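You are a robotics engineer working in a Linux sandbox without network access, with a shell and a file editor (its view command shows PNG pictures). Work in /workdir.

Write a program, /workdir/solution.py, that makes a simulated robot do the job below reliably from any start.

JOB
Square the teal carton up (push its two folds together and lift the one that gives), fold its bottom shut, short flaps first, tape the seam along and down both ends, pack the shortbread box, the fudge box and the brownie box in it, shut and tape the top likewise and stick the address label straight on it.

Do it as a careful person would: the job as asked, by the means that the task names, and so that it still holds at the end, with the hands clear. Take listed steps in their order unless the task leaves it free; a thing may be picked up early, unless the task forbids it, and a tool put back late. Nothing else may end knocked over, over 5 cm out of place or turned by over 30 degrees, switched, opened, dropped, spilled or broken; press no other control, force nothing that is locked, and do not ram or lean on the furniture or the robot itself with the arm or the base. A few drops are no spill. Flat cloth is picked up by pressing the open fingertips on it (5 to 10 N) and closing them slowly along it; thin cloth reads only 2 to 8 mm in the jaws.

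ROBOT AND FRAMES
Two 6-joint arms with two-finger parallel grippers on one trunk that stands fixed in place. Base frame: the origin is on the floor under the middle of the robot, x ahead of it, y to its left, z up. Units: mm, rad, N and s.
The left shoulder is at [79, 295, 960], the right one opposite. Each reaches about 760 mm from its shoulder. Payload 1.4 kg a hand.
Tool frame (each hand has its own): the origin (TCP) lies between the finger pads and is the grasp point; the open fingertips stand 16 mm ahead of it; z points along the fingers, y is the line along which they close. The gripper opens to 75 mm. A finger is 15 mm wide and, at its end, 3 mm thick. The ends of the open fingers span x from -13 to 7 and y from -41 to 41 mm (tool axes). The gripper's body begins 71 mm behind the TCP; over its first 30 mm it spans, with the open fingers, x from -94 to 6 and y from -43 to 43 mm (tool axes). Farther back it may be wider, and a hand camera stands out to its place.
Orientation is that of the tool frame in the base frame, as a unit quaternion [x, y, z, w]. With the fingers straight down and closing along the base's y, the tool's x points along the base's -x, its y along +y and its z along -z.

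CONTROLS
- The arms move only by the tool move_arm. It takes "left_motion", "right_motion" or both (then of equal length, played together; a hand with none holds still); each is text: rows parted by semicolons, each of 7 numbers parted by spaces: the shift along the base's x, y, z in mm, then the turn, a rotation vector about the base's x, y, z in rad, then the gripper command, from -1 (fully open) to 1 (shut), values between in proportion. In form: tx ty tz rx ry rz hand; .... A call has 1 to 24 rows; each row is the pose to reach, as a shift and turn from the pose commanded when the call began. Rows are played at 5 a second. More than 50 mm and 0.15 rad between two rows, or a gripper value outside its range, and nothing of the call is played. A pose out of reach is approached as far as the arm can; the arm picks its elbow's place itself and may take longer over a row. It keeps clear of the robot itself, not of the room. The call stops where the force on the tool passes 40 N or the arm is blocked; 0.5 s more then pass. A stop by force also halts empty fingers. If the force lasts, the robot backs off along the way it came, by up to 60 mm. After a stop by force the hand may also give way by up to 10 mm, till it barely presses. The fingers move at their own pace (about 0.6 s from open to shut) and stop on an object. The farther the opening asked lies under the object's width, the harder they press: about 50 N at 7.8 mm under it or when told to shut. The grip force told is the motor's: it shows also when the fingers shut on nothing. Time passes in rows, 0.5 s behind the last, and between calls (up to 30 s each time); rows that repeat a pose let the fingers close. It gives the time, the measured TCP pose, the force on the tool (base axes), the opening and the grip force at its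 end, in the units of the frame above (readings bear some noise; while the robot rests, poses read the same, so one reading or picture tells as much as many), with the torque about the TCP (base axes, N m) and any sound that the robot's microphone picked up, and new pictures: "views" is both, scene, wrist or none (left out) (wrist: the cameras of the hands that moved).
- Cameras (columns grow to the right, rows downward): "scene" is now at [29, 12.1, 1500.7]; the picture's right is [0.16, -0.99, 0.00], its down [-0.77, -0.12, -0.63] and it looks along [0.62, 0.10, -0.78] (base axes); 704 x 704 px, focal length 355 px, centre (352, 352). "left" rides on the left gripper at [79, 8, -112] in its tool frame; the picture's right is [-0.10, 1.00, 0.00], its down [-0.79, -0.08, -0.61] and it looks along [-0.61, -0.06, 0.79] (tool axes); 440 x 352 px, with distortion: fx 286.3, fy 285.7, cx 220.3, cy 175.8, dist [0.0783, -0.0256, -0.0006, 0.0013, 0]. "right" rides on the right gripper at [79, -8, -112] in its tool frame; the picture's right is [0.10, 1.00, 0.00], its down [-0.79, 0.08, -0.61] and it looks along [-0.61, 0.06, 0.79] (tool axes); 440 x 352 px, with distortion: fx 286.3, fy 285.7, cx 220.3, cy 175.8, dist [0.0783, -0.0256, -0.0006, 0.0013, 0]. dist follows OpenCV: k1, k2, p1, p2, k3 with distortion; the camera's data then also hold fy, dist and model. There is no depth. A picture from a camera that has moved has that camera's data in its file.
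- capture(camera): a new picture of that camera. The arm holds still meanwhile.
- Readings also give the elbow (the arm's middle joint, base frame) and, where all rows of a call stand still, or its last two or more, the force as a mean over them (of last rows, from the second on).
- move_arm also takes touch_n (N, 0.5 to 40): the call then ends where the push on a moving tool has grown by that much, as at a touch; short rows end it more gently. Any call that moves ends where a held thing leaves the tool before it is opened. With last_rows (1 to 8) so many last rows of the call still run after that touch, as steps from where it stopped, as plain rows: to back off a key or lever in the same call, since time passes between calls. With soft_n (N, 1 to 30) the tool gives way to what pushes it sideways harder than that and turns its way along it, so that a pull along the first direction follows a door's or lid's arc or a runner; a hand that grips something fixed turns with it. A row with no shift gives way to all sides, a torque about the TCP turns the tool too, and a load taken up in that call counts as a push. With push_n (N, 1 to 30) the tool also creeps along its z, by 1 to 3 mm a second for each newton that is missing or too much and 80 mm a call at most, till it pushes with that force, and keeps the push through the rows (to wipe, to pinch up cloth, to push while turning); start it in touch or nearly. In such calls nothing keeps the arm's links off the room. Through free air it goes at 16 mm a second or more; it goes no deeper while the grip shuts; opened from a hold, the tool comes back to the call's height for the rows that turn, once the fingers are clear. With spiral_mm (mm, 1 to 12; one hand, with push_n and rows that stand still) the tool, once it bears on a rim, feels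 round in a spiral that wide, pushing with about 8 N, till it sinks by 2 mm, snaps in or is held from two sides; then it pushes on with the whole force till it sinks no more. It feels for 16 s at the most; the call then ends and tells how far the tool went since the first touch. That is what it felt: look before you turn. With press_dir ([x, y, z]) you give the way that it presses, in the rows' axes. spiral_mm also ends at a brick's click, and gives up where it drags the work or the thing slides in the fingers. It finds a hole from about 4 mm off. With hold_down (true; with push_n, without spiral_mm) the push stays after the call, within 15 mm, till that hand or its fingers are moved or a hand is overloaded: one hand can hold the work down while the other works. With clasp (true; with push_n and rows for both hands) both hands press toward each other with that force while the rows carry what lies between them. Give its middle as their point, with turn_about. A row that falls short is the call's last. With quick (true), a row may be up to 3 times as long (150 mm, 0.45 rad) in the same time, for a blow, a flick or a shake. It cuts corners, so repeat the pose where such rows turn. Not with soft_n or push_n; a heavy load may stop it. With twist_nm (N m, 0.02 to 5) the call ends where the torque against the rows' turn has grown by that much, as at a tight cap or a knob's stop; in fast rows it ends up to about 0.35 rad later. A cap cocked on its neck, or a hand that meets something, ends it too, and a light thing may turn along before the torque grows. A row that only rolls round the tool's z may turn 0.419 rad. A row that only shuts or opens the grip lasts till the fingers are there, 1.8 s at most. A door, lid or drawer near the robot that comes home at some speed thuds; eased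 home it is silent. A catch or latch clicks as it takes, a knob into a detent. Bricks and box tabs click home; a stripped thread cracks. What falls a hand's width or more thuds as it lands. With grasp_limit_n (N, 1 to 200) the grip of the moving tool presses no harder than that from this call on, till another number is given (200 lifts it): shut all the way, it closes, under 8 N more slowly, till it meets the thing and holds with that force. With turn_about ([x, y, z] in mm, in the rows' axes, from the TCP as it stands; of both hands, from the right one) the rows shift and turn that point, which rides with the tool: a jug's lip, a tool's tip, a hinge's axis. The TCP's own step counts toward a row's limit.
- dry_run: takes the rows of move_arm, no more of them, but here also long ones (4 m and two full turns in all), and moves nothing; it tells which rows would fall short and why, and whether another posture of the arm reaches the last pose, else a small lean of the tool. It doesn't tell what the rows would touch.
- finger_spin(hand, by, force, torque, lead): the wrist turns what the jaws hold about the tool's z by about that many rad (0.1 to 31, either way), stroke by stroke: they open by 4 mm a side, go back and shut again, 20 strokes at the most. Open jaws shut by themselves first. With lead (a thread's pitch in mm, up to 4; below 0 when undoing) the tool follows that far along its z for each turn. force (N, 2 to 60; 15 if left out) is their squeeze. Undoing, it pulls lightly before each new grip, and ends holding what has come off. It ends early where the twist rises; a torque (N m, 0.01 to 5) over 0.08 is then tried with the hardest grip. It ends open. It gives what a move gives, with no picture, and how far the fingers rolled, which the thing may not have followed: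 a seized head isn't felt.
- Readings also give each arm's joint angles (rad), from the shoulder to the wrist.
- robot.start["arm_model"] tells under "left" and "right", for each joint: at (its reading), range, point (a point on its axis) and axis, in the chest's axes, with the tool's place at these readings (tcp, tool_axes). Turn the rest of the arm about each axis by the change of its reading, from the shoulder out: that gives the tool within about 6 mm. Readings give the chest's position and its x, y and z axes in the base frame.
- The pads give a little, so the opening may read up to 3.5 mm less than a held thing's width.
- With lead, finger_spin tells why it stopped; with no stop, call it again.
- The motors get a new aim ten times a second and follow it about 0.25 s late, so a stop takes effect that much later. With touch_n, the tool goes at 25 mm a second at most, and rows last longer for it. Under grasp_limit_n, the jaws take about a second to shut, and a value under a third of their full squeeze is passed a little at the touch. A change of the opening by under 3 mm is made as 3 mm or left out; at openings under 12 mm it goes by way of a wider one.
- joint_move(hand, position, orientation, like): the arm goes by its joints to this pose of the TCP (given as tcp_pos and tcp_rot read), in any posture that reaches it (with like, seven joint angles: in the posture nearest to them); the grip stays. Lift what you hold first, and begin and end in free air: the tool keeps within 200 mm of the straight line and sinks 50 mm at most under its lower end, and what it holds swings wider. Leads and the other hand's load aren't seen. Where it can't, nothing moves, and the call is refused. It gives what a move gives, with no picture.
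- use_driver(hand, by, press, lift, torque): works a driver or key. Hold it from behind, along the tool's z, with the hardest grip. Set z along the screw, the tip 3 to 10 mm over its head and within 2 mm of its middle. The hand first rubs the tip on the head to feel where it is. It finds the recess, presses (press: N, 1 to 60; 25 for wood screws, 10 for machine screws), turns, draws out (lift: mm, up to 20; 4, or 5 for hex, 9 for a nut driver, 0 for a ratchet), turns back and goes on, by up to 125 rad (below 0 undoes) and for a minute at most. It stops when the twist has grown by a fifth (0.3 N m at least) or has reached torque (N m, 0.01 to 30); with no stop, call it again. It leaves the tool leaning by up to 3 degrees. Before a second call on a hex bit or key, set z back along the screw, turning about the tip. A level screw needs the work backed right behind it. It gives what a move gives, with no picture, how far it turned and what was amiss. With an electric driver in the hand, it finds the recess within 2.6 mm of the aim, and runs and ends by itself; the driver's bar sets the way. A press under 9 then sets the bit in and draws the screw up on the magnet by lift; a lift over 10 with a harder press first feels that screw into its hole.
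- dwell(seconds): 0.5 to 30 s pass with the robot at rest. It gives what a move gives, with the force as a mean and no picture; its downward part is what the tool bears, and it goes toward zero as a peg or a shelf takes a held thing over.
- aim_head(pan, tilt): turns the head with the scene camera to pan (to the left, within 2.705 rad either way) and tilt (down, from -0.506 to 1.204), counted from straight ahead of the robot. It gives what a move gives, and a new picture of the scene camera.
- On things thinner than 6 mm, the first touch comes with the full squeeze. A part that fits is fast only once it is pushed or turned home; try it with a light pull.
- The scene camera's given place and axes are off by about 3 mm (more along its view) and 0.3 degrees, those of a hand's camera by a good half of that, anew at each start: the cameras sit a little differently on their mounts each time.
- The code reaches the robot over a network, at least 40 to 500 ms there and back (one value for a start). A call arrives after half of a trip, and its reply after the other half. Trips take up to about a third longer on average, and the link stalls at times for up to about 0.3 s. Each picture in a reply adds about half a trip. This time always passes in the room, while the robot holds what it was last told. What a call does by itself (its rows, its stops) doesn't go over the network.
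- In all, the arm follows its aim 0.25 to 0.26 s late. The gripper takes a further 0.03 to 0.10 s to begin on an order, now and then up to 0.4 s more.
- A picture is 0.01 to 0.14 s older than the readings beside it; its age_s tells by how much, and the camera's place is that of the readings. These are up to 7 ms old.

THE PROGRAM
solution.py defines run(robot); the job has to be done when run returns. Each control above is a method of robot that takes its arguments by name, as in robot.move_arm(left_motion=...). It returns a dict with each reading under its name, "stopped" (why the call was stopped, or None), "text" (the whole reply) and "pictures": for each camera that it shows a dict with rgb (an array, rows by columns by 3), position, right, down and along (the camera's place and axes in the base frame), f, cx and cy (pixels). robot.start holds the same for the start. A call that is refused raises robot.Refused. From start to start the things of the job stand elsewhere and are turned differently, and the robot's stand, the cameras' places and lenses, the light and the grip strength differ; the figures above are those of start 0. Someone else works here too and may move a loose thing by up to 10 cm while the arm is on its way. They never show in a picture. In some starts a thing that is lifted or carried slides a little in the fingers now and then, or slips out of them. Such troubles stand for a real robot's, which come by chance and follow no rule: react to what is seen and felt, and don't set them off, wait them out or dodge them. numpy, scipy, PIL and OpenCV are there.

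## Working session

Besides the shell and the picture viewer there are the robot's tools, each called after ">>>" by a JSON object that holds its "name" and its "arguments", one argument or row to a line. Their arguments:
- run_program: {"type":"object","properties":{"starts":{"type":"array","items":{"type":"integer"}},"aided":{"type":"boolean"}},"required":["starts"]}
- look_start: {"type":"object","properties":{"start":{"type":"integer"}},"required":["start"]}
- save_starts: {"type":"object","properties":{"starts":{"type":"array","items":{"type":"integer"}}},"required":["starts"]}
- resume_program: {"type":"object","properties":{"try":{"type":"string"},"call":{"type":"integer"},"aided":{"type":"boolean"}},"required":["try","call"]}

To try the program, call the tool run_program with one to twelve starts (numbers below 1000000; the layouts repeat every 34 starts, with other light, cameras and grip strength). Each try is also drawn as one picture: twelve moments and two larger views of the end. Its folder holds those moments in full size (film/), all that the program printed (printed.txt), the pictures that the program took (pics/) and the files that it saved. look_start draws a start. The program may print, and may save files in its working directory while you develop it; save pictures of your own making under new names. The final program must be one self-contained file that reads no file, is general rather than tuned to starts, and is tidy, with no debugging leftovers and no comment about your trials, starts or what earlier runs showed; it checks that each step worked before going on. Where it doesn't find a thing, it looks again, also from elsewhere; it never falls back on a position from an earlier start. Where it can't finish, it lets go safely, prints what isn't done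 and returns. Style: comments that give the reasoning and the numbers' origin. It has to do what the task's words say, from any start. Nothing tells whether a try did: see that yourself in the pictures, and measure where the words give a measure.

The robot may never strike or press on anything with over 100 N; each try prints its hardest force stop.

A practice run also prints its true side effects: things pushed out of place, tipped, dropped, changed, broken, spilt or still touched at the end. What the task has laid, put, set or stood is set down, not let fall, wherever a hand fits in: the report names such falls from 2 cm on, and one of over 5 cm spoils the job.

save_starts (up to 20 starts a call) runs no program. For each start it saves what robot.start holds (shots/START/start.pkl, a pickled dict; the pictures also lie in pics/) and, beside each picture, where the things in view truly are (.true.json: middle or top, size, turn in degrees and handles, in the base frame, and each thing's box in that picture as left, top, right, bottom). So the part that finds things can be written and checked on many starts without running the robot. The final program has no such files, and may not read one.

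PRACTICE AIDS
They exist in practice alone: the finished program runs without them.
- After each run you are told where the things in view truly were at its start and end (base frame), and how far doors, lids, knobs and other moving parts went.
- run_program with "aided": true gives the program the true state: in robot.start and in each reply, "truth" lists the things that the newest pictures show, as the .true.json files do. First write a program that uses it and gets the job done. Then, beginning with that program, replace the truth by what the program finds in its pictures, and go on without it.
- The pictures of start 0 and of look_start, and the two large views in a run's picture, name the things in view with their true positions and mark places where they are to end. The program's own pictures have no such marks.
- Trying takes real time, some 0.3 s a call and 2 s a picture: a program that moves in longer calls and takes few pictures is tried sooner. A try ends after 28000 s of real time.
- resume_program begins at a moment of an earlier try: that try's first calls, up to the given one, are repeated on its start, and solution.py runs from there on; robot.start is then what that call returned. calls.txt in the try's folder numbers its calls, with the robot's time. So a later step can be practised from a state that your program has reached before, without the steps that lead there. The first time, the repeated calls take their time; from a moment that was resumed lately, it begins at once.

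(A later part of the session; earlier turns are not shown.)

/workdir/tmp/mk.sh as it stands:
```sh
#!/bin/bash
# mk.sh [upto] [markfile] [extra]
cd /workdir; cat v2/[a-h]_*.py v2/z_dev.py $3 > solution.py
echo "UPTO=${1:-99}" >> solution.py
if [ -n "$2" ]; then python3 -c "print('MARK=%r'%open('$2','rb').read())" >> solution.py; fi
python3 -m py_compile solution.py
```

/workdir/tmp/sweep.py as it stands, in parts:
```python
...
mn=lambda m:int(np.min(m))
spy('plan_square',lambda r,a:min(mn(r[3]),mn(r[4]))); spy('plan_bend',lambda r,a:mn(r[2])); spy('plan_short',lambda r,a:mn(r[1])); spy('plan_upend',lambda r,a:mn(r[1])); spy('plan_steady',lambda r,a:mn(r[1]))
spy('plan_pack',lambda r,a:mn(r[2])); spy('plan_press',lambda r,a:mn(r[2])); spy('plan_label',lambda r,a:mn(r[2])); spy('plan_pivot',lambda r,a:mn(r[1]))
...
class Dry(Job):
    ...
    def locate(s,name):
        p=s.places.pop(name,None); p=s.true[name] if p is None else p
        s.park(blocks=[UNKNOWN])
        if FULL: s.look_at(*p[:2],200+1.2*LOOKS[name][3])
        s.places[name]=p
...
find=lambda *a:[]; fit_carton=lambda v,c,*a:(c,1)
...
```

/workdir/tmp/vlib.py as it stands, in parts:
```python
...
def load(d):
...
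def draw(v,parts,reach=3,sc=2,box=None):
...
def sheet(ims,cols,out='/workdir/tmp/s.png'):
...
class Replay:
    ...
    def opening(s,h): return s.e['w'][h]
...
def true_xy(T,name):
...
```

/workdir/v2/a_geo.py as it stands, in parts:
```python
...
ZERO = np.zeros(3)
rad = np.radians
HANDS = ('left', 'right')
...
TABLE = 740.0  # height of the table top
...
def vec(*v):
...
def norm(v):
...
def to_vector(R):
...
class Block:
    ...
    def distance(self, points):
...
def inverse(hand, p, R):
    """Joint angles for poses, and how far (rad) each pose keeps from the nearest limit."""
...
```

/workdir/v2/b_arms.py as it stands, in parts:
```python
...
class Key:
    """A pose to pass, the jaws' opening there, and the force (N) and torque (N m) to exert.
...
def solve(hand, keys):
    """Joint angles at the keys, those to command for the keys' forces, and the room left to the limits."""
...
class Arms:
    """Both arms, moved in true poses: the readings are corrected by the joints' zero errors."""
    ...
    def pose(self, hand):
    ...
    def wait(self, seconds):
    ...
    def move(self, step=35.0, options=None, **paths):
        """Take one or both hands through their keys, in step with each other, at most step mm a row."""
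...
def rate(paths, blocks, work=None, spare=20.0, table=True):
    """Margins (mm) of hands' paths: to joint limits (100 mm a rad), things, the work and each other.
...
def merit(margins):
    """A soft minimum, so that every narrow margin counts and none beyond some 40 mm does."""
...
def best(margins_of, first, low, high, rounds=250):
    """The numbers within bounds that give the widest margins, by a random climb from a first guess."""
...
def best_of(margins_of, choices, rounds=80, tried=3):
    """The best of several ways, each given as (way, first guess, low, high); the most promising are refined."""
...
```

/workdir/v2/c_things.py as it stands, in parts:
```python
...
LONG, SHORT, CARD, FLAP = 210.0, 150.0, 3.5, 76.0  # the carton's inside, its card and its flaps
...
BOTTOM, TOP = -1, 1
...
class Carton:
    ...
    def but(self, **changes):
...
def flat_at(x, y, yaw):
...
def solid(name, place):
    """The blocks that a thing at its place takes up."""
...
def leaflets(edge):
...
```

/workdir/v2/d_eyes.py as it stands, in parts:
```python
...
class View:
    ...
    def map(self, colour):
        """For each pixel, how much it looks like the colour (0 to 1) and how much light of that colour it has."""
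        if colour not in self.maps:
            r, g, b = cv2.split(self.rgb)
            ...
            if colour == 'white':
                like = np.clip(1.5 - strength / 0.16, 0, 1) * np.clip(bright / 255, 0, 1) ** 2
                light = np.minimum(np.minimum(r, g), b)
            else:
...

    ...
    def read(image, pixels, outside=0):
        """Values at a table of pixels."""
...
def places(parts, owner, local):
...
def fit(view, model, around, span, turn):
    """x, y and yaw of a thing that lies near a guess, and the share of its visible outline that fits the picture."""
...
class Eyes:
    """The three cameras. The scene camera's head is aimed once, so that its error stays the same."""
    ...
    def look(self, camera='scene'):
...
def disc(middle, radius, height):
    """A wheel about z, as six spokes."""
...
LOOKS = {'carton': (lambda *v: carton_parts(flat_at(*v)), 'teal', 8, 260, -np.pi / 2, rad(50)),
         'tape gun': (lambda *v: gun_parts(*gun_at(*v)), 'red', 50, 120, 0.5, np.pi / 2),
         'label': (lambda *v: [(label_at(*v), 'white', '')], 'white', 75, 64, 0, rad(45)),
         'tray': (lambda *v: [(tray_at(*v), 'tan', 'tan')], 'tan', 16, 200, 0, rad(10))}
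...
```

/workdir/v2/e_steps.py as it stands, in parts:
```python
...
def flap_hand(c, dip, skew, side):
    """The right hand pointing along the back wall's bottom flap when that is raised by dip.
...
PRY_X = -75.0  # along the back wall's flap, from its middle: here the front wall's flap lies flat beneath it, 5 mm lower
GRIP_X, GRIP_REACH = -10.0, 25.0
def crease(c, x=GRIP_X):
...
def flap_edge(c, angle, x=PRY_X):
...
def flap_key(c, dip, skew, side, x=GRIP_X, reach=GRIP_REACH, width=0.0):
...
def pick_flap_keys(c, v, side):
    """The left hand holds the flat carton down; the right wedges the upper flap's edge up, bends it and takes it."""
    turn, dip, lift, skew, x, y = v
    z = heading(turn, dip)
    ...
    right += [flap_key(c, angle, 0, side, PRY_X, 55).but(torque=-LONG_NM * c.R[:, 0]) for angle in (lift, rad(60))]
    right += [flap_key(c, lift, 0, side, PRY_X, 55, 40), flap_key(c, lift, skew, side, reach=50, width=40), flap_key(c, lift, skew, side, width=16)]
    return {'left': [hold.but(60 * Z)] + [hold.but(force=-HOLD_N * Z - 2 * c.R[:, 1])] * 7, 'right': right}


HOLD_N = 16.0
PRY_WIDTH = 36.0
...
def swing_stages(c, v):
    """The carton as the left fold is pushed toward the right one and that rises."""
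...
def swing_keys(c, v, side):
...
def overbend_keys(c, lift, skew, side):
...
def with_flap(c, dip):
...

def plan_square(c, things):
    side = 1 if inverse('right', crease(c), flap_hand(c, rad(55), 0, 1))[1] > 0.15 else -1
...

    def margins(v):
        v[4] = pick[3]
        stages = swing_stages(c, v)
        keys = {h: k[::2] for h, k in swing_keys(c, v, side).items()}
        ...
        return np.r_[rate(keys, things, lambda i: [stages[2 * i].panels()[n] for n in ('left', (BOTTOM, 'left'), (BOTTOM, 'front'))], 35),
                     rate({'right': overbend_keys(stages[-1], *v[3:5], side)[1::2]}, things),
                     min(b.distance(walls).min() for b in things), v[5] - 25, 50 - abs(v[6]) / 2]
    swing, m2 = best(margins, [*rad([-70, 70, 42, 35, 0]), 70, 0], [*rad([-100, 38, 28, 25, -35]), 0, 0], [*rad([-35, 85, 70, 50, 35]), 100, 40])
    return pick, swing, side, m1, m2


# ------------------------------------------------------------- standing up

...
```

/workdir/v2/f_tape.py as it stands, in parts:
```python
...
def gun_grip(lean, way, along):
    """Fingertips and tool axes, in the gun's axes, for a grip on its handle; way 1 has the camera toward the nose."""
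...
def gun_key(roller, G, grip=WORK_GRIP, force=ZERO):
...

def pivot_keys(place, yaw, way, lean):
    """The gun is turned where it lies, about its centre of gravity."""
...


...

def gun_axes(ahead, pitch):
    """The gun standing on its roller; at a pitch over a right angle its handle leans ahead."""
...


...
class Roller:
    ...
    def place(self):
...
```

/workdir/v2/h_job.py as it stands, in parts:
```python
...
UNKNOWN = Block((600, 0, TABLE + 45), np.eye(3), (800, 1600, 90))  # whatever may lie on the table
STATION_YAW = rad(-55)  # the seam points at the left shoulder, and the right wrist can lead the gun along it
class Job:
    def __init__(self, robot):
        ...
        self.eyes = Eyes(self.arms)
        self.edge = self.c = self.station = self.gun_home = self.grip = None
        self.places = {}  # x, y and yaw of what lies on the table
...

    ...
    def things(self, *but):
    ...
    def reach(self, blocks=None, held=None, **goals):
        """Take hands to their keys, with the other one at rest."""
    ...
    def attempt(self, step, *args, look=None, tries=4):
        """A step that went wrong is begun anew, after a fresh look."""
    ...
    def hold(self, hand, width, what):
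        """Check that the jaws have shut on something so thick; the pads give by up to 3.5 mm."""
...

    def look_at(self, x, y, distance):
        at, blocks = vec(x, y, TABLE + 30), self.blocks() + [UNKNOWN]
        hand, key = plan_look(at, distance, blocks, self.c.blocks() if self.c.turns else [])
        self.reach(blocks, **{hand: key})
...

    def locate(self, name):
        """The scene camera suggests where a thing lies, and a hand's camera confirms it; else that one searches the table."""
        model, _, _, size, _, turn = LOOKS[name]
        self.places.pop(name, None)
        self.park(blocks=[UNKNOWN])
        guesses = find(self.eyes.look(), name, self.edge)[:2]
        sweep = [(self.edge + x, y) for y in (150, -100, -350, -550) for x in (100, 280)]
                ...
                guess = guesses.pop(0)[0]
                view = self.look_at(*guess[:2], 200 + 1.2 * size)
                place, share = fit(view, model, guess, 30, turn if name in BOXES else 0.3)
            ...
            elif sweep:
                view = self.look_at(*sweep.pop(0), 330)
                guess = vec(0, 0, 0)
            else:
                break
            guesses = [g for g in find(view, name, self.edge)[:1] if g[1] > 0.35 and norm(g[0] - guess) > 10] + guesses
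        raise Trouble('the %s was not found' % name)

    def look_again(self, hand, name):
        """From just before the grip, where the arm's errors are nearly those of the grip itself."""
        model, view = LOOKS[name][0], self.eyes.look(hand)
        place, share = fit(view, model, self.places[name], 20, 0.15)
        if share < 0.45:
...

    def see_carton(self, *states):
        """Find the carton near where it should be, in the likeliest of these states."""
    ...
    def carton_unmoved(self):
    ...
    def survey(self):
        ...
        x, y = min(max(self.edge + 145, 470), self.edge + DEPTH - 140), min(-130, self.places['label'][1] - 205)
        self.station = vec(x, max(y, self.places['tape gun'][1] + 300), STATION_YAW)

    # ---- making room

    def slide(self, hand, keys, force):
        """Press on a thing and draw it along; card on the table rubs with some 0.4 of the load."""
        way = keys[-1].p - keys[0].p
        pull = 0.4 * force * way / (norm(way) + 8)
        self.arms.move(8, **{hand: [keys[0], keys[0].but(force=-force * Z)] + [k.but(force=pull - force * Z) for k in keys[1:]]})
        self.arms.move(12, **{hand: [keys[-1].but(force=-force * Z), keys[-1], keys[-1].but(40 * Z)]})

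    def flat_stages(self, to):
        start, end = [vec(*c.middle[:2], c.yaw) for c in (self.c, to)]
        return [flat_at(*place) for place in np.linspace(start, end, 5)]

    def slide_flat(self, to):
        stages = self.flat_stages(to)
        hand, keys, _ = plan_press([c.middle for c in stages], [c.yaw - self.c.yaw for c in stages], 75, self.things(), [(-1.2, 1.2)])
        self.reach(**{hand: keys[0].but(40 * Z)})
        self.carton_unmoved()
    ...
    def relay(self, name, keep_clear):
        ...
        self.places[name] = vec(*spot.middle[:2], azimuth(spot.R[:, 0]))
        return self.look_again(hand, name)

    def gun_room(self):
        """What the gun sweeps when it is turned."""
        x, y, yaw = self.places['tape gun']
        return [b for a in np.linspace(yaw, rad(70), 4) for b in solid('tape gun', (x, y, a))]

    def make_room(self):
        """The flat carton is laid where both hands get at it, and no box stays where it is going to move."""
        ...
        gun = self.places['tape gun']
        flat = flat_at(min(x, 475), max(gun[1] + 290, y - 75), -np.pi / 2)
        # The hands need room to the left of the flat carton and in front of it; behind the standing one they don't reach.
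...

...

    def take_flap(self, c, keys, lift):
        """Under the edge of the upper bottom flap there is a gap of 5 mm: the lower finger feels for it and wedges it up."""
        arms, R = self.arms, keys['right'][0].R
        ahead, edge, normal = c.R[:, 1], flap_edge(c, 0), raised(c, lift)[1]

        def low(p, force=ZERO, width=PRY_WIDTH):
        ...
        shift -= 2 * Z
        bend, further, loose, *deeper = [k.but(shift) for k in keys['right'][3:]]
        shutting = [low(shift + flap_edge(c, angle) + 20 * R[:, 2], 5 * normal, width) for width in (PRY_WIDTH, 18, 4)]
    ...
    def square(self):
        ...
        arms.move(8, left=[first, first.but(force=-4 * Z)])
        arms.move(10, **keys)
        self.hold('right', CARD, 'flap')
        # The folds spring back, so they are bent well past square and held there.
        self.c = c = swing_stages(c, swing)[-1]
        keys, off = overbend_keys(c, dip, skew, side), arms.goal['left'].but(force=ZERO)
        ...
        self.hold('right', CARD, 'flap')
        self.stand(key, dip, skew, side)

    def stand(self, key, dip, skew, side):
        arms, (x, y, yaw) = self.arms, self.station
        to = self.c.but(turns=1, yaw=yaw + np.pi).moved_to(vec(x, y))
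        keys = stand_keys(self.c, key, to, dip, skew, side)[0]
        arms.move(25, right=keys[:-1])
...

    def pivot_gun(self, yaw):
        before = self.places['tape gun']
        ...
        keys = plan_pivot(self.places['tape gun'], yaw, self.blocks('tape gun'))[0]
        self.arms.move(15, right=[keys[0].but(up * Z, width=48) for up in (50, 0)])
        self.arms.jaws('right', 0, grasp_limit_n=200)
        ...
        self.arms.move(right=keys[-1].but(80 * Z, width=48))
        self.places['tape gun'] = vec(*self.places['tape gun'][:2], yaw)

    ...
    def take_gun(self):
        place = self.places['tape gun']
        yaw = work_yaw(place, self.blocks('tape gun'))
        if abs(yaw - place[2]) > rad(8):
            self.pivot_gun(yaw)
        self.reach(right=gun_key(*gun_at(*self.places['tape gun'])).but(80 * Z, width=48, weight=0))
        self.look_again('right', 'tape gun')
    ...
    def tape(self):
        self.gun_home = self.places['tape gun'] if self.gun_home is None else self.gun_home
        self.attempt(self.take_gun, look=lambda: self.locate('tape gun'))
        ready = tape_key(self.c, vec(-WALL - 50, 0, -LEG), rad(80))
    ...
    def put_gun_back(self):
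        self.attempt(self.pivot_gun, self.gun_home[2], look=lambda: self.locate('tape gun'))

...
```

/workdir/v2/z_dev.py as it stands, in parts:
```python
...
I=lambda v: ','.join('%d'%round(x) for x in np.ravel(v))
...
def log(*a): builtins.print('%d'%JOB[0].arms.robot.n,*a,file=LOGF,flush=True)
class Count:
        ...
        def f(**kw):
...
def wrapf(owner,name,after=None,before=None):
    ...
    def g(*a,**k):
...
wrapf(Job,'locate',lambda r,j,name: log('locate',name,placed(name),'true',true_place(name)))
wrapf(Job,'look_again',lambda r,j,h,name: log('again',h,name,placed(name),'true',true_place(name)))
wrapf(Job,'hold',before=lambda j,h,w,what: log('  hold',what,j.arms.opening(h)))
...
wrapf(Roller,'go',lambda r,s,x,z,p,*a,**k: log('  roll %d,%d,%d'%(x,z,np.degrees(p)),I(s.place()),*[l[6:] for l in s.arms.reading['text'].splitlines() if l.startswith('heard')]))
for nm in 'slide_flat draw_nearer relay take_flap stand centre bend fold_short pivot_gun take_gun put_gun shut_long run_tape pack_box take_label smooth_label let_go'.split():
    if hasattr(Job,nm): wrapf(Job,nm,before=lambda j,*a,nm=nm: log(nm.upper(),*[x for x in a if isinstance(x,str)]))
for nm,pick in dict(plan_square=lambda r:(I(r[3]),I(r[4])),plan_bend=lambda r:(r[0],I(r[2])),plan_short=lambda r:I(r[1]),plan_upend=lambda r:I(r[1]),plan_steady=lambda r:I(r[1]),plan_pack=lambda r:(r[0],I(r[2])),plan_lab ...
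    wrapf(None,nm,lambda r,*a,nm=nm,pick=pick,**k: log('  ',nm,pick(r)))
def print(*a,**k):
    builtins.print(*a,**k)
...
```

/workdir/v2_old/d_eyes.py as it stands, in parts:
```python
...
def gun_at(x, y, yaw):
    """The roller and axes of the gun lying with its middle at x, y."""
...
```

```bash
cd /workdir; cat > tmp/look.py <<'EOF'
exec(open('/workdir/tmp/vlib.py').read())
import glob
def getlook(run,n):
    e=pickle.load(open('/workdir/runs/%s/look_%04d.pkl'%(run,n),'rb')); e['pic']['rgb']=cv2.imdecode(e['pic']['rgb'],1)
    st=pickle.loads(e['state']); a=Arms.__new__(Arms); a.__dict__.update(unpack(st['arms'])); a.reading=dict(st['reading'])
    class R:
        def capture(s,camera): return {'pictures':{camera:e['pic']}}
    a.robot=R(); ey=Eyes(a); ey.error=st['error']; j=Job.__new__(Job); j.arms,j.eyes=a,ey; j.__dict__.update(unpack(st['job']))
    return ey.look(e['cam']),j,e['truth']
CLS={'Key':Key,'Block':Block,'Carton':Carton}
def unpack(o):
    if isinstance(o,dict): return {k:unpack(v) for k,v in o.items()}
    if isinstance(o,list): return [unpack(v) for v in o]
    if isinstance(o,tuple) and len(o)==3 and isinstance(o[0],str) and o[0]=='@': x=object.__new__(CLS[o[1]]); x.__dict__.update(o[2]); return x
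    return o
def looks(run): return [int(f[-8:-4]) for f in sorted(glob.glob('/workdir/runs/%s/look_*.pkl'%run))]
EOF
head -12 tmp/lib2.py; cat > tmp/t.py <<'EOF'
exec(open('/workdir/tmp/look.py').read())
r='076_start13'; print(looks(r)[:20]); ims=[]
for n in (31,33):
    v,j,T=getlook(r,n); print(T.get('address label'),T.get('label feeder')); p=true_xy(T,'label')[0]
    ims.append(draw(v,LOOKS['label'][0](*p),3,1.5))
for r,n in (('076_start11',29),('076_start8',31)):
    v,j,T=getlook(r,n); p=true_xy(T,'label')[0]; ims.append(draw(v,LOOKS['label'][0](*p),3,1.5))
sheet([i[:400] for i in ims],2)
EOF
OMP_NUM_THREADS=1 python3 tmp/t.py
```

```text
import pickle,numpy as np,glob,time
np.set_printoptions(precision=2,suppress=True,linewidth=170)
exec(''.join(open(f).read() for f in sorted(glob.glob('/workdir/v2/[a-h]_*.py'))))
LAY=pickle.load(open('/workdir/tmp/layouts.pkl','rb'))
I=lambda v: ','.join('%d'%round(x) for x in np.ravel(v))
def layout(n):
    T=LAY[n]; t=T.get('teal carton')
    if t: c=np.array(t['centre'][:2]); yaw=t['yaw']
    else:
        k=[k for k in T if k.startswith('teal carton') and 'axis' in T[k] and 'flap' in k and ('front' in k or 'back' in k or 'left' in k)]
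        t=T[k[0]]; ax=np.array(t['axis'][:2]); ax=ax if ax[1]<0 else -ax; yaw=np.degrees(np.arctan2(ax[1],ax[0])); a=ax/np.linalg.norm(ax); U=np.array([-a[1],a[0]])
        c=np.array(t['centre'][:2])-a*{'front':0,'back':150,'left':-30}[k[0].split()[2]]-U*(1 if 'top' in k[0] else -1)*(85 if 'left' in k[0] else 89)
[3, 6, 9, 12, 15, 19, 21, 24, 26, 28, 29, 31, 33, 35, 37, 39, 41, 43, 45, 47]
{'name': 'address label', 'centre': [493.0, 45.0, 815.0], 'size': [56.0, 90.0, 0.0], 'yaw': -90.0, 'tilt': 0, 'foot_top_z': [814.0, 816.0]} {'name': 'label feeder', 'centre': [531.0, 45.0, 777.0], 'size': [120.0, 118.0, 75.0], 'yaw': -90.0, 'tilt': 0, 'foot_top_z': [740.0, 815.0]}
{'name': 'address label', 'centre': [493.0, 45.0, 815.0], 'size': [56.0, 90.0, 0.0], 'yaw': -90.0, 'tilt': 0, 'foot_top_z': [814.0, 816.0]} {'name': 'label feeder', 'centre': [531.0, 45.0, 777.0], 'size': [120.0, 118.0, 75.0], 'yaw': -90.0, 'tilt': 0, 'foot_top_z': [740.0, 815.0]}
```

View /workdir/tmp/s.png

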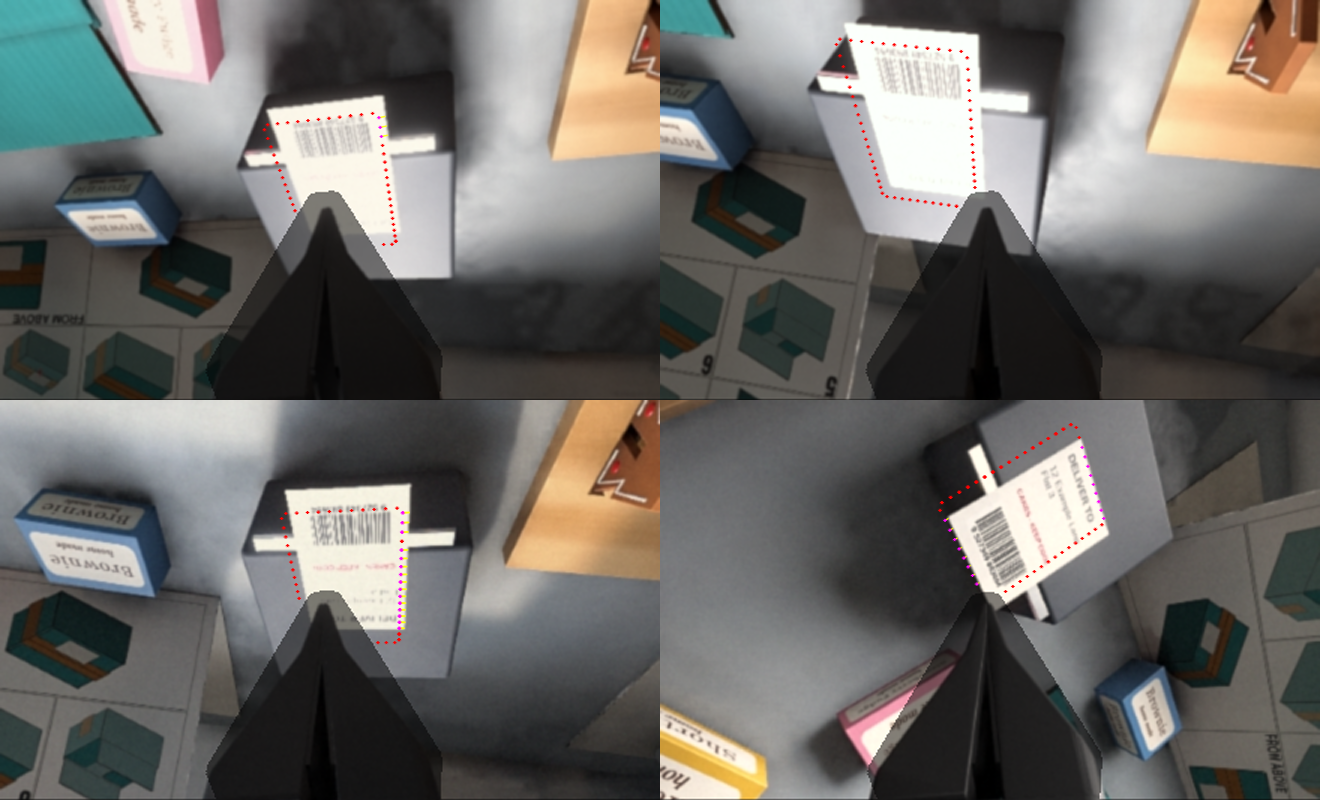

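```bash
cd /workdir; python3 - <<'EOF'
import re
def sub(f,a,b,cnt=1):
    s=open(f).read(); assert a in s,(f,a); open(f,'w').write(s.replace(a,b,cnt))
open('tmp/sub.py','w').write('''def sub(f,a,b,cnt=1):
    f='/workdir/v2/'+f; s=open(f).read(); assert a in s,(f,a); open(f,'w').write(s.replace(a,b,cnt))
def between(f,a,b,new):
    "replace from the start of a up to (not including) b"
    f='/workdir/v2/'+f; s=open(f).read(); i=s.index(a); j=s.index(b,i+1) if b else len(s); open(f,'w').write(s[:i]+new+s[j:])
''')
exec(open('tmp/sub.py').read())
sub('d_eyes.py',"light = np.minimum(np.minimum(r, g), b)","light = np.minimum(np.minimum(r, g), b) ** 3 / 255 ** 2  # the feeder under the label is nearly as bright")
sub('h_job.py',"""    def look_at(self, x, y, distance):
        at, blocks = vec(x, y, TABLE + 30), self.blocks() + [UNKNOWN]
""","""    def look_at(self, x, y, height, distance):
        at, blocks = vec(x, y, TABLE + height), self.blocks() + [UNKNOWN]
""")
sub('h_job.py',"model, _, _, size, _, turn = LOOKS[name]","model, _, height, size, _, turn = LOOKS[name]")
sub('h_job.py',"view = self.look_at(*guess[:2], 200 + 1.2 * size)","view = self.look_at(*guess[:2], height, 200 + 1.2 * size)\n                tried.append(guess)")
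sub('h_job.py',"""                view = self.look_at(*sweep.pop(0), 330)
                guess = vec(0, 0, 0)
""","""                view = self.look_at(*sweep.pop(0), height, 330)
""")
sub('h_job.py',"""            guesses = [g for g in find(view, name, self.edge)[:1] if g[1] > 0.35 and norm(g[0] - guess) > 10] + guesses
""","""            guesses = [g for g in find(view, name, self.edge)[:1] if g[1] > 0.35 and cdist([g[0]], tried).min() > 10] + guesses
""")
sub('h_job.py',"guesses = find(self.eyes.look(), name, self.edge)[:2]","guesses, tried = find(self.eyes.look(), name, self.edge)[:2], [ZERO]")
between('h_job.py','    def slide(self','    def flat_stages','''    def slide(self, hand, keys, force):
        """Press on a thing and draw it along, till the joints' readings show that the hand has gone the whole way."""
        arms, down = self.arms, -force * Z
        arms.move(8, **{hand: [keys[0], keys[0].but(force=down)]})
        goal = arms.pose(hand)[0] + keys[-1].p - keys[0].p
        arms.move(8, **{hand: [key.but(force=down) for key in keys[1:]]})
        for _ in range(5):
            miss = (goal - arms.pose(hand)[0]) * (1, 1, 0)
            if norm(miss) < 4:
                break
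            arms.move(8, **{hand: arms.goal[hand].but(0.8 * miss)})
        key = keys[-1].but(-miss)
        arms.move(12, **{hand: [key.but(force=down), key, key.but(40 * Z)]})

''')
# relay: wide look after putting down
sub('h_job.py',"        return self.look_again(hand, name)\n","        return self.look_again(hand, name, 35, 0.4)\n")
sub('h_job.py',"""    def look_again(self, hand, name):""","""    def look_again(self, hand, name, span=20, turn=0.15):""")
sub('h_job.py',"place, share = fit(view, model, self.places[name], 20, 0.15)","place, share = fit(view, model, self.places[name], span, turn)")
# squaring
between('h_job.py','    def take_flap(self','        ahead, edge, normal','''    def pry_flap(self):
        """Under the edge of the upper bottom flap there is a gap of 5 mm: the lower finger feels for it and wedges it up."""
        arms, c = self.arms, self.c
        keys, lift, _ = plan_pry(c, self.things())
        self.reach(**{hand: k[0] for hand, k in keys.items()})
        self.carton_unmoved()
        R = keys['right'][0].R
''')
between('h_job.py',"        bend, further, loose, *deeper","        arms.move(10, **keys)\n",'''        bend, further, loose, away = [k.but(shift) for k in keys['right'][3:]]
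        shutting = [low(shift + flap_edge(c, angle) + 20 * R[:, 2], 5 * normal, width) for width in (PRY_WIDTH, 18, 4)]
        arms.move(6, dict(grasp_limit_n=45), right=shutting + [bend] * 4)
        self.hold('right', CARD + 4, 'flap')
        # Held bent for some seconds, the flap stays up by itself.
        arms.move(10, right=further)
        arms.wait(6)
        off = hold.but(force=ZERO)
        arms.move(12, right=[loose.but(width=0)] * 2 + [loose] * 2 + [away])
        arms.move(12, left=[off, off.but(40 * Z)])
        self.c = with_flap(c, RAISED)
        self.see_carton()

    def swing(self):
        """The left hand pushes its fold toward the other one, which the right hand lifts by the flap next to it."""
        arms = self.arms
        if not self.c.flaps[BOTTOM, 'back']:
            self.pry_flap()
        c = self.c
        swing, side, _ = plan_swing(c, self.things())
        keys, entry, (dip, skew) = swing_keys(c, swing, side), entry_keys(c, *swing[3:5], side), swing[3:5]
        first = keys['left'][0].but(force=ZERO)
        self.reach(left=first.but(40 * Z), right=entry[0])
        self.carton_unmoved()
        arms.move(8, left=[first.but(10 * Z), first, first.but(force=-4 * Z)])
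        arms.move(10, dict(grasp_limit_n=45), right=entry[1:] + [entry[-1].but(width=0)] * 5)
        self.c = with_flap(c, 0)
        self.hold('right', CARD + 2, 'flap')
''')
sub('h_job.py',"        self.c = c = swing_stages(c, swing)[-1]","        self.c = c = swing_stages(self.c, swing)[-1]")
sub('h_job.py',"""        self.stand(key, dip, skew, side)
""","""        self.stand(key, dip, skew, side)

    def square(self):
        self.see_carton()
        self.attempt(self.swing)
""")
between('e_steps.py',"    right += [flap_key(c, lift, 0, side, PRY_X, 55, 40), flap_key","HOLD_N = ",'''    right += [flap_key(c, RAISED, 0, side, PRY_X, reach, 40) for reach in (55, 100)]
    return {'left': [hold.but(60 * Z)] + [hold.but(force=-HOLD_N * Z - 2 * c.R[:, 1])] * 6, 'right': right}


def entry_keys(c, lift, skew, side):
    """The jaws slide over the raised flap, and close in as they near the table."""
    return [flap_key(c, lift, skew, side, reach=reach, width=width) for reach, width in ((105, 44), (65, 44), (48, 36), (GRIP_REACH, 16))]


RAISED = rad(32)
''')
between('e_steps.py',"def plan_square","        stages = swing_stages(c, v)",'''def camera_side(c):
    return 1 if inverse('right', crease(c), flap_hand(c, rad(55), 0, 1))[1] > 0.15 else -1


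def plan_pry(c, things):
    def margins(v):
        keys = pick_flap_keys(c, v, camera_side(c))
        return np.r_[rate(keys, things, table=False), 45 - v[4] / 3, 25 + v[3] / 4, 90 - 85 * v[2], 30 * v[1]]
    v, margin = best(margins, [*rad([-65, 70, 45]), 20, 10], [*rad([-110, 42, 35]), -30, -20], [*rad([-20, 85, 55]), 80, 45])
    return pick_flap_keys(c, v, camera_side(c)), v[2], margin


def plan_swing(c, things):
    side = camera_side(c)

    def margins(v):
''')
sub('e_steps.py',"turn, dip, lift, skew, x, y = v","turn, dip, lift, x, y = v")
sub('e_steps.py',"rate({'right': overbend_keys(stages[-1], *v[3:5], side)[1::2]}, things),","rate({'right': entry_keys(c, *v[3:5], side)[:1] + overbend_keys(stages[-1], *v[3:5], side)[1::2]}, things),")
between('e_steps.py',"    swing, m2 = best(margins","# ------------------------------------------------------------- standing",'''    swing, margin = best(margins, [*rad([-70, 70, 42, 35, 0]), 70, 0], [*rad([-100, 38, 28, 28, -30]), 0, 0], [*rad([-35, 85, 70, 45, 30]), 100, 40])
    return swing, side, margin


''')
# gun: shift as well as turn
between('f_tape.py',"def pivot_keys","def gun_axes",'''def pivot_keys(place, to, way, lean):
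    """The gun is turned and slid where it lies."""
    p, R = gun_grip(lean, way, 40)
    return [Key(roller + G @ p + 3 * Z, G @ R) for roller, G in (gun_at(*now) for now in np.linspace(place, to, 9))]


def plan_pivot(place, to, blocks):
    def margins(way, v):
        keys = [k.but(width=48) for k in pivot_keys(place, to, way, *v)[::4]]
        return np.r_[rate({'right': keys + [k.but(70 * Z) for k in keys[::2]]}, blocks, spare=40), 40 - 30 * abs(v[0])]
    way, v, margin = best_of(margins, [(way, [0], [-0.6], [0.6]) for way in (1, -1)], 25)
    return pivot_keys(place, to, way, *v), margin


def work_place(place, blocks):
    """The wrist can't roll to the working grip until the gun's nose points well to the left; a far gun comes nearer too."""
    def worth(to):
        key = gun_key(*gun_at(*to))
        nose = min(b.distance(gun_at(*to)[0]) for b in blocks) - 10
        return merit(np.r_[rate({'right': [key, key.but(100 * Z)]}, blocks, spare=40), nose]) - norm((to - place) * (0.08, 0.08, 8))
    return max((vec(place[0] - x, place[1] + y, yaw) for x in (0, 35, 70) for y in (0, 35, 70) for yaw in rad(np.arange(35, 100, 8))), key=worth)


''')
sub('h_job.py',"self.edge = self.c = self.station = self.gun_home = self.grip = None","self.edge = self.c = self.station = self.gun_home = self.gun_work = self.grip = None")
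sub('h_job.py',"""self.places['tape gun'][1] + 300), STATION_YAW)
""","""self.places['tape gun'][1] + 300), STATION_YAW)
        self.gun_home = self.places['tape gun']
        self.gun_work = work_place(self.gun_home, [leaflets(self.edge)] + disc((*self.station[:2], TABLE), 150, 400))
""")
between('h_job.py',"        x, y, yaw = self.places['tape gun']\n","    def make_room","""        return [b for place in np.linspace(self.gun_home, self.gun_work, 4) for b in solid('tape gun', place)]

""")
between('h_job.py',"    def pivot_gun","        self.arms.move(15, right=[keys[0]",'''    def pivot_gun(self, to):
        self.reach(right=plan_pivot(self.places['tape gun'], to, self.blocks('tape gun'))[0][0].but(70 * Z, width=48))
        self.look_again('right', 'tape gun')
        keys = plan_pivot(self.places['tape gun'], to, self.blocks('tape gun'))[0]
''')
sub('h_job.py',"self.places['tape gun'] = vec(*self.places['tape gun'][:2], yaw)","self.places['tape gun'] = to")
between('h_job.py',"        place = self.places['tape gun']\n        yaw = work_yaw","        self.reach(right=gun_key(","""        if norm((self.places['tape gun'] - self.gun_work) / (25, 25, 0.2)) > 1:
            self.pivot_gun(self.gun_work)
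""")
sub('h_job.py',"        self.gun_home = self.places['tape gun'] if self.gun_home is None else self.gun_home\n","")
sub('h_job.py',"self.attempt(self.pivot_gun, self.gun_home[2], look","self.attempt(self.pivot_gun, self.gun_home, look")
sub('z_dev.py',"draw_nearer relay take_flap stand","draw_nearer relay pry_flap swing stand")
sub('z_dev.py',"plan_square=lambda r:(I(r[3]),I(r[4]))","plan_pry=lambda r:I(r[2]),plan_swing=lambda r:(I(np.degrees(r[0][:5])),I(r[2])),plan_pivot=lambda r:I(r[1])")
sub('z_dev.py',"wrapf(Job,'look_again',lambda r,j,h,name:","wrapf(Job,'look_again',lambda r,j,h,name,*a:")
sub('z_dev.py',"def print(*a,**k):","""VERB=[0]
def moved(r,arms,*a,**k):
    if VERB[0]:
        for h in HANDS:
            if h in k: g=arms.goal[h]; p,R=arms.pose(h); log('     ',h,'goal',I(g.p),'miss',I(p-g.p),I(np.degrees(to_vector(R@g.R.T))),'F',I(g.force),'w',arms.opening(h))
wrapf(Arms,'move',moved)
wrapf(Job,'slide',lambda *a:VERB.__setitem__(0,0),lambda *a:VERB.__setitem__(0,1))
def print(*a,**k):""")
EOF
sed -i "s/spy('plan_square',lambda r,a:min(mn(r\[3\]),mn(r\[4\])));/spy('plan_pry',lambda r,a:mn(r[2])); spy('plan_swing',lambda r,a:mn(r[2]));/; s/    def take_flap(s,c,keys,lift).*/    def pry_flap(s):\n        keys=plan_pry(s.c,s.things())[0]; s.reach(**{h:k[0] for h,k in keys.items()}); s.arms.move(**{h:k[1:] for h,k in keys.items()}); s.c=with_flap(s.c,RAISED); s.see_carton()/; s/s.look_at(\*p\[:2\],200/s.look_at(*p[:2],LOOKS[name][2],200/" tmp/sweep.py
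export OMP_NUM_THREADS=1; (python3 tmp/sweep.py to5 5 12 23 3 9 > tmp/a.txt 2>&1 &  python3 tmp/sweep.py to5 31 8 0 26 24 > tmp/b.txt 2>&1; wait); cat tmp/a.txt tmp/b.txt | cut -c1-300
```

```text
5 e340 y-205 485,-130 | fR>380,-509:71 pres39 pres22 bR>380,171:0 | pry2 | | | ok 437s/23s
12 e340 y-205 485,-185 | sL>400,31:29 pres39 pres24 bR>380,-549:64 | pry-33 FAIL a pose is out of the right arm's reach [('square', 1968), ('attempt', 61), ('swing', 1939), ('pry_flap', 60), ('move', 313)] 97s/4s
23 e340 y-205 485,-130 | sL>420,91:46 fR>380,-529:67 pres39 pres21 pres25 bL>380,191:-16 | pry2 | | | ok 468s/26s
3 e190 y-205 450,-160 | fR>250,-510:54 pres32 bR>370,70:34 pres39 sL>270,10:82 | pry-35 FAIL a pose is out of the right arm's reach [('square', 1968), ('attempt', 61), ('swing', 1939), ('pry_flap', 60), ('move', 313)] 118s/10s
9 e190 y-105 450,-130 | pres32 bR>270,150:34 pres39 sL>250,30:73 | pry-6 | | | ok 424s/26s
31 e290 y-205 470,-149 | pres39 fR>330,-505:76 bR>490,75:36 | pry-16 | shor2 | | ok 417s/23s
8 e340 y-155 485,-130 | pres39 fR>380,-493:40 pres20 bR>500,87:-5 | pry2 | | | ok 419s/23s
0 e340 y-55 485,-124 | pres39 | pry7 | | | ok 355s/20s
26 e240 y-5 470,-78 | bL>280,-318:55 pres39 | pry5 | | | ok 390s/23s
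24 e290 y-55 470,-130 | bR>450,127:16 | pry7 | | | ok 366s/22s
```

```bash
cd /workdir; cat > tmp/t.py <<'EOF'
exec(open('/workdir/tmp/lib2.py').read())
for x,y in ((475,-260),(450,-235),(450,-205),(470,-205),(475,-150)):
    c=flat_at(x,y,-np.pi/2); print(x,y,camera_side(c))
    for dip,reach in ((32,55),(32,85),(32,100),(45,85),(45,100)):
        k=flap_key(c,rad(dip),0,1,PRY_X,reach,40); q,_,room=solve('right',[k]); print('  ',dip,reach,I(k.p),q[0],I(rate({'right':[k]},[])))
    sw,side,m=plan_swing(c,[leaflets(290)]); print(I(np.degrees(sw[:5])),I(m))
EOF
OMP_NUM_THREADS=1 python3 tmp/t.py
```

```text
475 -260 1
   32 55 378,-260,780 [ 0.48  0.7   2.95 -1.47 -0.4  -1.3 ] 7,-1,36,125
   32 85 352,-260,796 [ 0.55  0.59  3.05 -1.44 -0.46 -1.26] 0,-23,52,125
   32 100 340,-260,803 [ 0.59  0.51  3.1  -1.4  -0.49 -1.23] -5,-34,60,125
   45 85 364,-260,811 [ 0.45  0.07  2.88 -0.54 -0.31 -1.24] 18,18,75,125
   45 100 354,-260,821 [ 0.47 -0.04  2.9  -0.44 -0.33 -1.22] 16,4,86,125
-87,50,28,45,28 75,127,38,30,90,19,51,55,71,89,98,8,7,84,80,91,75,50
450 -235 1
   32 55 353,-235,780 [ 0.67  0.68  2.97 -1.41 -0.55 -1.17] 8,-12,36,125
   32 85 327,-235,796 [ 0.77  0.53  3.06 -1.31 -0.63 -1.1 ] -1,-30,52,125
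   32 100 315,-235,803 [ 0.83  0.43  3.1  -1.21 -0.67 -1.05] -4,-36,60,125
   45 85 339,-235,811 [ 0.63  0.03  2.9  -0.47 -0.43 -1.1 ] 16,5,75,125
   45 100 329,-235,821 [ 0.66 -0.08  2.91 -0.36 -0.45 -1.07] 15,-9,86,125
-90,65,28,45,30 69,120,38,30,97,21,29,55,71,88,102,7,-21,84,80,98,75,41
450 -205 1
   32 55 353,-205,780 [ 0.79  0.62  2.89 -1.21 -0.65 -1.08] 16,-2,36,125
   32 85 327,-205,796 [ 0.89  0.46  2.96 -1.07 -0.72 -0.99] 9,-4,52,125
   32 100 315,-205,803 [ 0.95  0.37  2.99 -0.97 -0.76 -0.94] 6,-6,60,125
   45 85 339,-205,811 [ 0.75  0.09  2.81 -0.39 -0.5  -0.99] 25,23,75,125
   45 100 329,-205,821 [ 0.78  0.    2.82 -0.3  -0.52 -0.96] 23,13,86,125
-90,73,28,45,-21 66,118,38,30,101,45,60,43,27,85,48,32,39,81,99,116,75,50
470 -205 1
   32 55 373,-205,780 [ 0.72  0.62  2.84 -1.19 -0.59 -1.14] 21,10,36,125
   32 85 347,-205,796 [ 0.81  0.48  2.92 -1.09 -0.66 -1.06] 13,4,52,125
   32 100 335,-205,803 [ 0.86  0.4   2.95 -1.02 -0.7  -1.02] 10,0,60,125
   45 85 359,-205,811 [ 0.68  0.14  2.76 -0.42 -0.46 -1.05] 30,37,75,125
   45 100 349,-205,821 [ 0.72  0.05  2.77 -0.33 -0.48 -1.02] 28,26,86,125
-90,65,28,45,-18 65,123,38,30,98,48,69,46,30,82,56,33,43,82,98,96,75,50
475 -150 1
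   32 55 378,-150,780 [ 0.87  0.6   2.66 -0.91 -0.71 -1.01] 40,17,36,125
   32 85 352,-150,796 [ 0.95  0.48  2.72 -0.8  -0.76 -0.93] 33,8,52,125
   32 100 340,-150,803 [ 1.    0.41  2.74 -0.73 -0.79 -0.88] 31,7,60,125
   45 85 364,-150,811 [ 0.84  0.26  2.57 -0.28 -0.55 -0.91] 49,68,75,125
   45 100 354,-150,821 [ 0.87  0.19  2.58 -0.21 -0.57 -0.88] 47,65,86,125
-90,78,28,45,-12 57,122,38,30,104,57,76,54,40,77,59,43,58,84,98,91,75,50
```

```bash
cd /workdir; python3 - <<'EOF'
exec(open('tmp/sub.py').read())
sub('e_steps.py',"[flap_key(c, RAISED, 0, side, PRY_X, reach, 40) for reach in (55, 100)]","[flap_key(c, lift, 0, side, PRY_X, reach, 44) for reach in (55, 84)]")
sub('e_steps.py',"""    return [flap_key(c, lift, skew, side, reach=reach, width=width) for reach, width in ((105, 44), (65, 44), (48, 36), (GRIP_REACH, 16))]
""","""    way = (RAISED, 92, 50), (RAISED, 68, 50), (lift, 48, 38), (lift, GRIP_REACH, 16)
    return [flap_key(c, angle, skew, side, reach=reach, width=width).but(R=flap_hand(c, lift, skew, side)) for angle, reach, width in way]
""")
sub('e_steps.py',"RAISED = rad(32)","RAISED = rad(34)")
sub('e_steps.py',"rad([-35, 85, 70, 45, 30])","rad([-35, 85, 70, 50, 30])")
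sub('h_job.py',"max(gun[1] + 290, y - 75), -np.pi / 2)","max(gun[1] + 290, y - 75, -235), -np.pi / 2)")
EOF
export OMP_NUM_THREADS=1; (python3 tmp/sweep.py to3 5 12 23 3 9 13 20 21 > tmp/a.txt 2>&1 &  python3 tmp/sweep.py to3 31 8 0 26 24 29 33 11 > tmp/b.txt 2>&1; wait); cat tmp/a.txt tmp/b.txt | cut -c1-200; tmp/mk.sh
```

```text
5 e340 y-205 485,-130 | fR>380,-509:71 pres39 pres22 bR>380,171:0 | pry11 | ok 170s/12s
12 e340 y-205 485,-185 | sL>400,31:29 pres39 pres24 bR>380,-529:68 | pry2 swin2 | ok 161s/11s
23 e340 y-205 485,-130 | sL>420,91:46 fR>380,-529:67 pres39 pres21 pres25 bL>380,191:-16 | pry11 | ok 202s/15s
3 e190 y-205 450,-160 | fR>250,-510:54 pres32 bR>370,70:34 pres39 sL>270,10:82 | pry9 swin-3 | ok 191s/18s
9 e190 y-105 450,-130 | pres32 bR>270,150:34 pres39 sL>250,30:73 | | ok 157s/13s
13 e190 y-205 450,-160 | fR>270,10:78 pres32 bR>250,-530:57 pres39 | pry9 swin-3 | ok 172s/14s
20 e190 y-105 450,-130 | bR>250,-425:53 pres39 | | ok 114s/10s
21 e190 y-105 450,-130 | bR>250,-390:52 pres39 | | ok 116s/11s
31 e290 y-205 470,-149 | pres39 fR>330,-505:76 bR>490,75:36 | pry8 | ok 149s/12s
8 e340 y-155 485,-130 | pres39 fR>380,-493:40 pres20 bR>500,87:-5 | pry11 | ok 154s/12s
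0 e340 y-55 485,-124 | pres39 | | ok 91s/7s
26 e240 y-5 470,-78 | bL>280,-318:55 pres39 | | ok 123s/10s
24 e290 y-55 470,-130 | bR>450,127:16 | | ok 99s/8s
29 e190 y-105 450,-130 | bR>250,-431:47 pres45 | | ok 113s/11s
33 e190 y-5 450,-80 | bL>250,-300:38 pres39 | | ok 120s/9s
11 e190 y-55 450,-130 | bR>250,-399:33 pres39 | | ok 120s/10s
```

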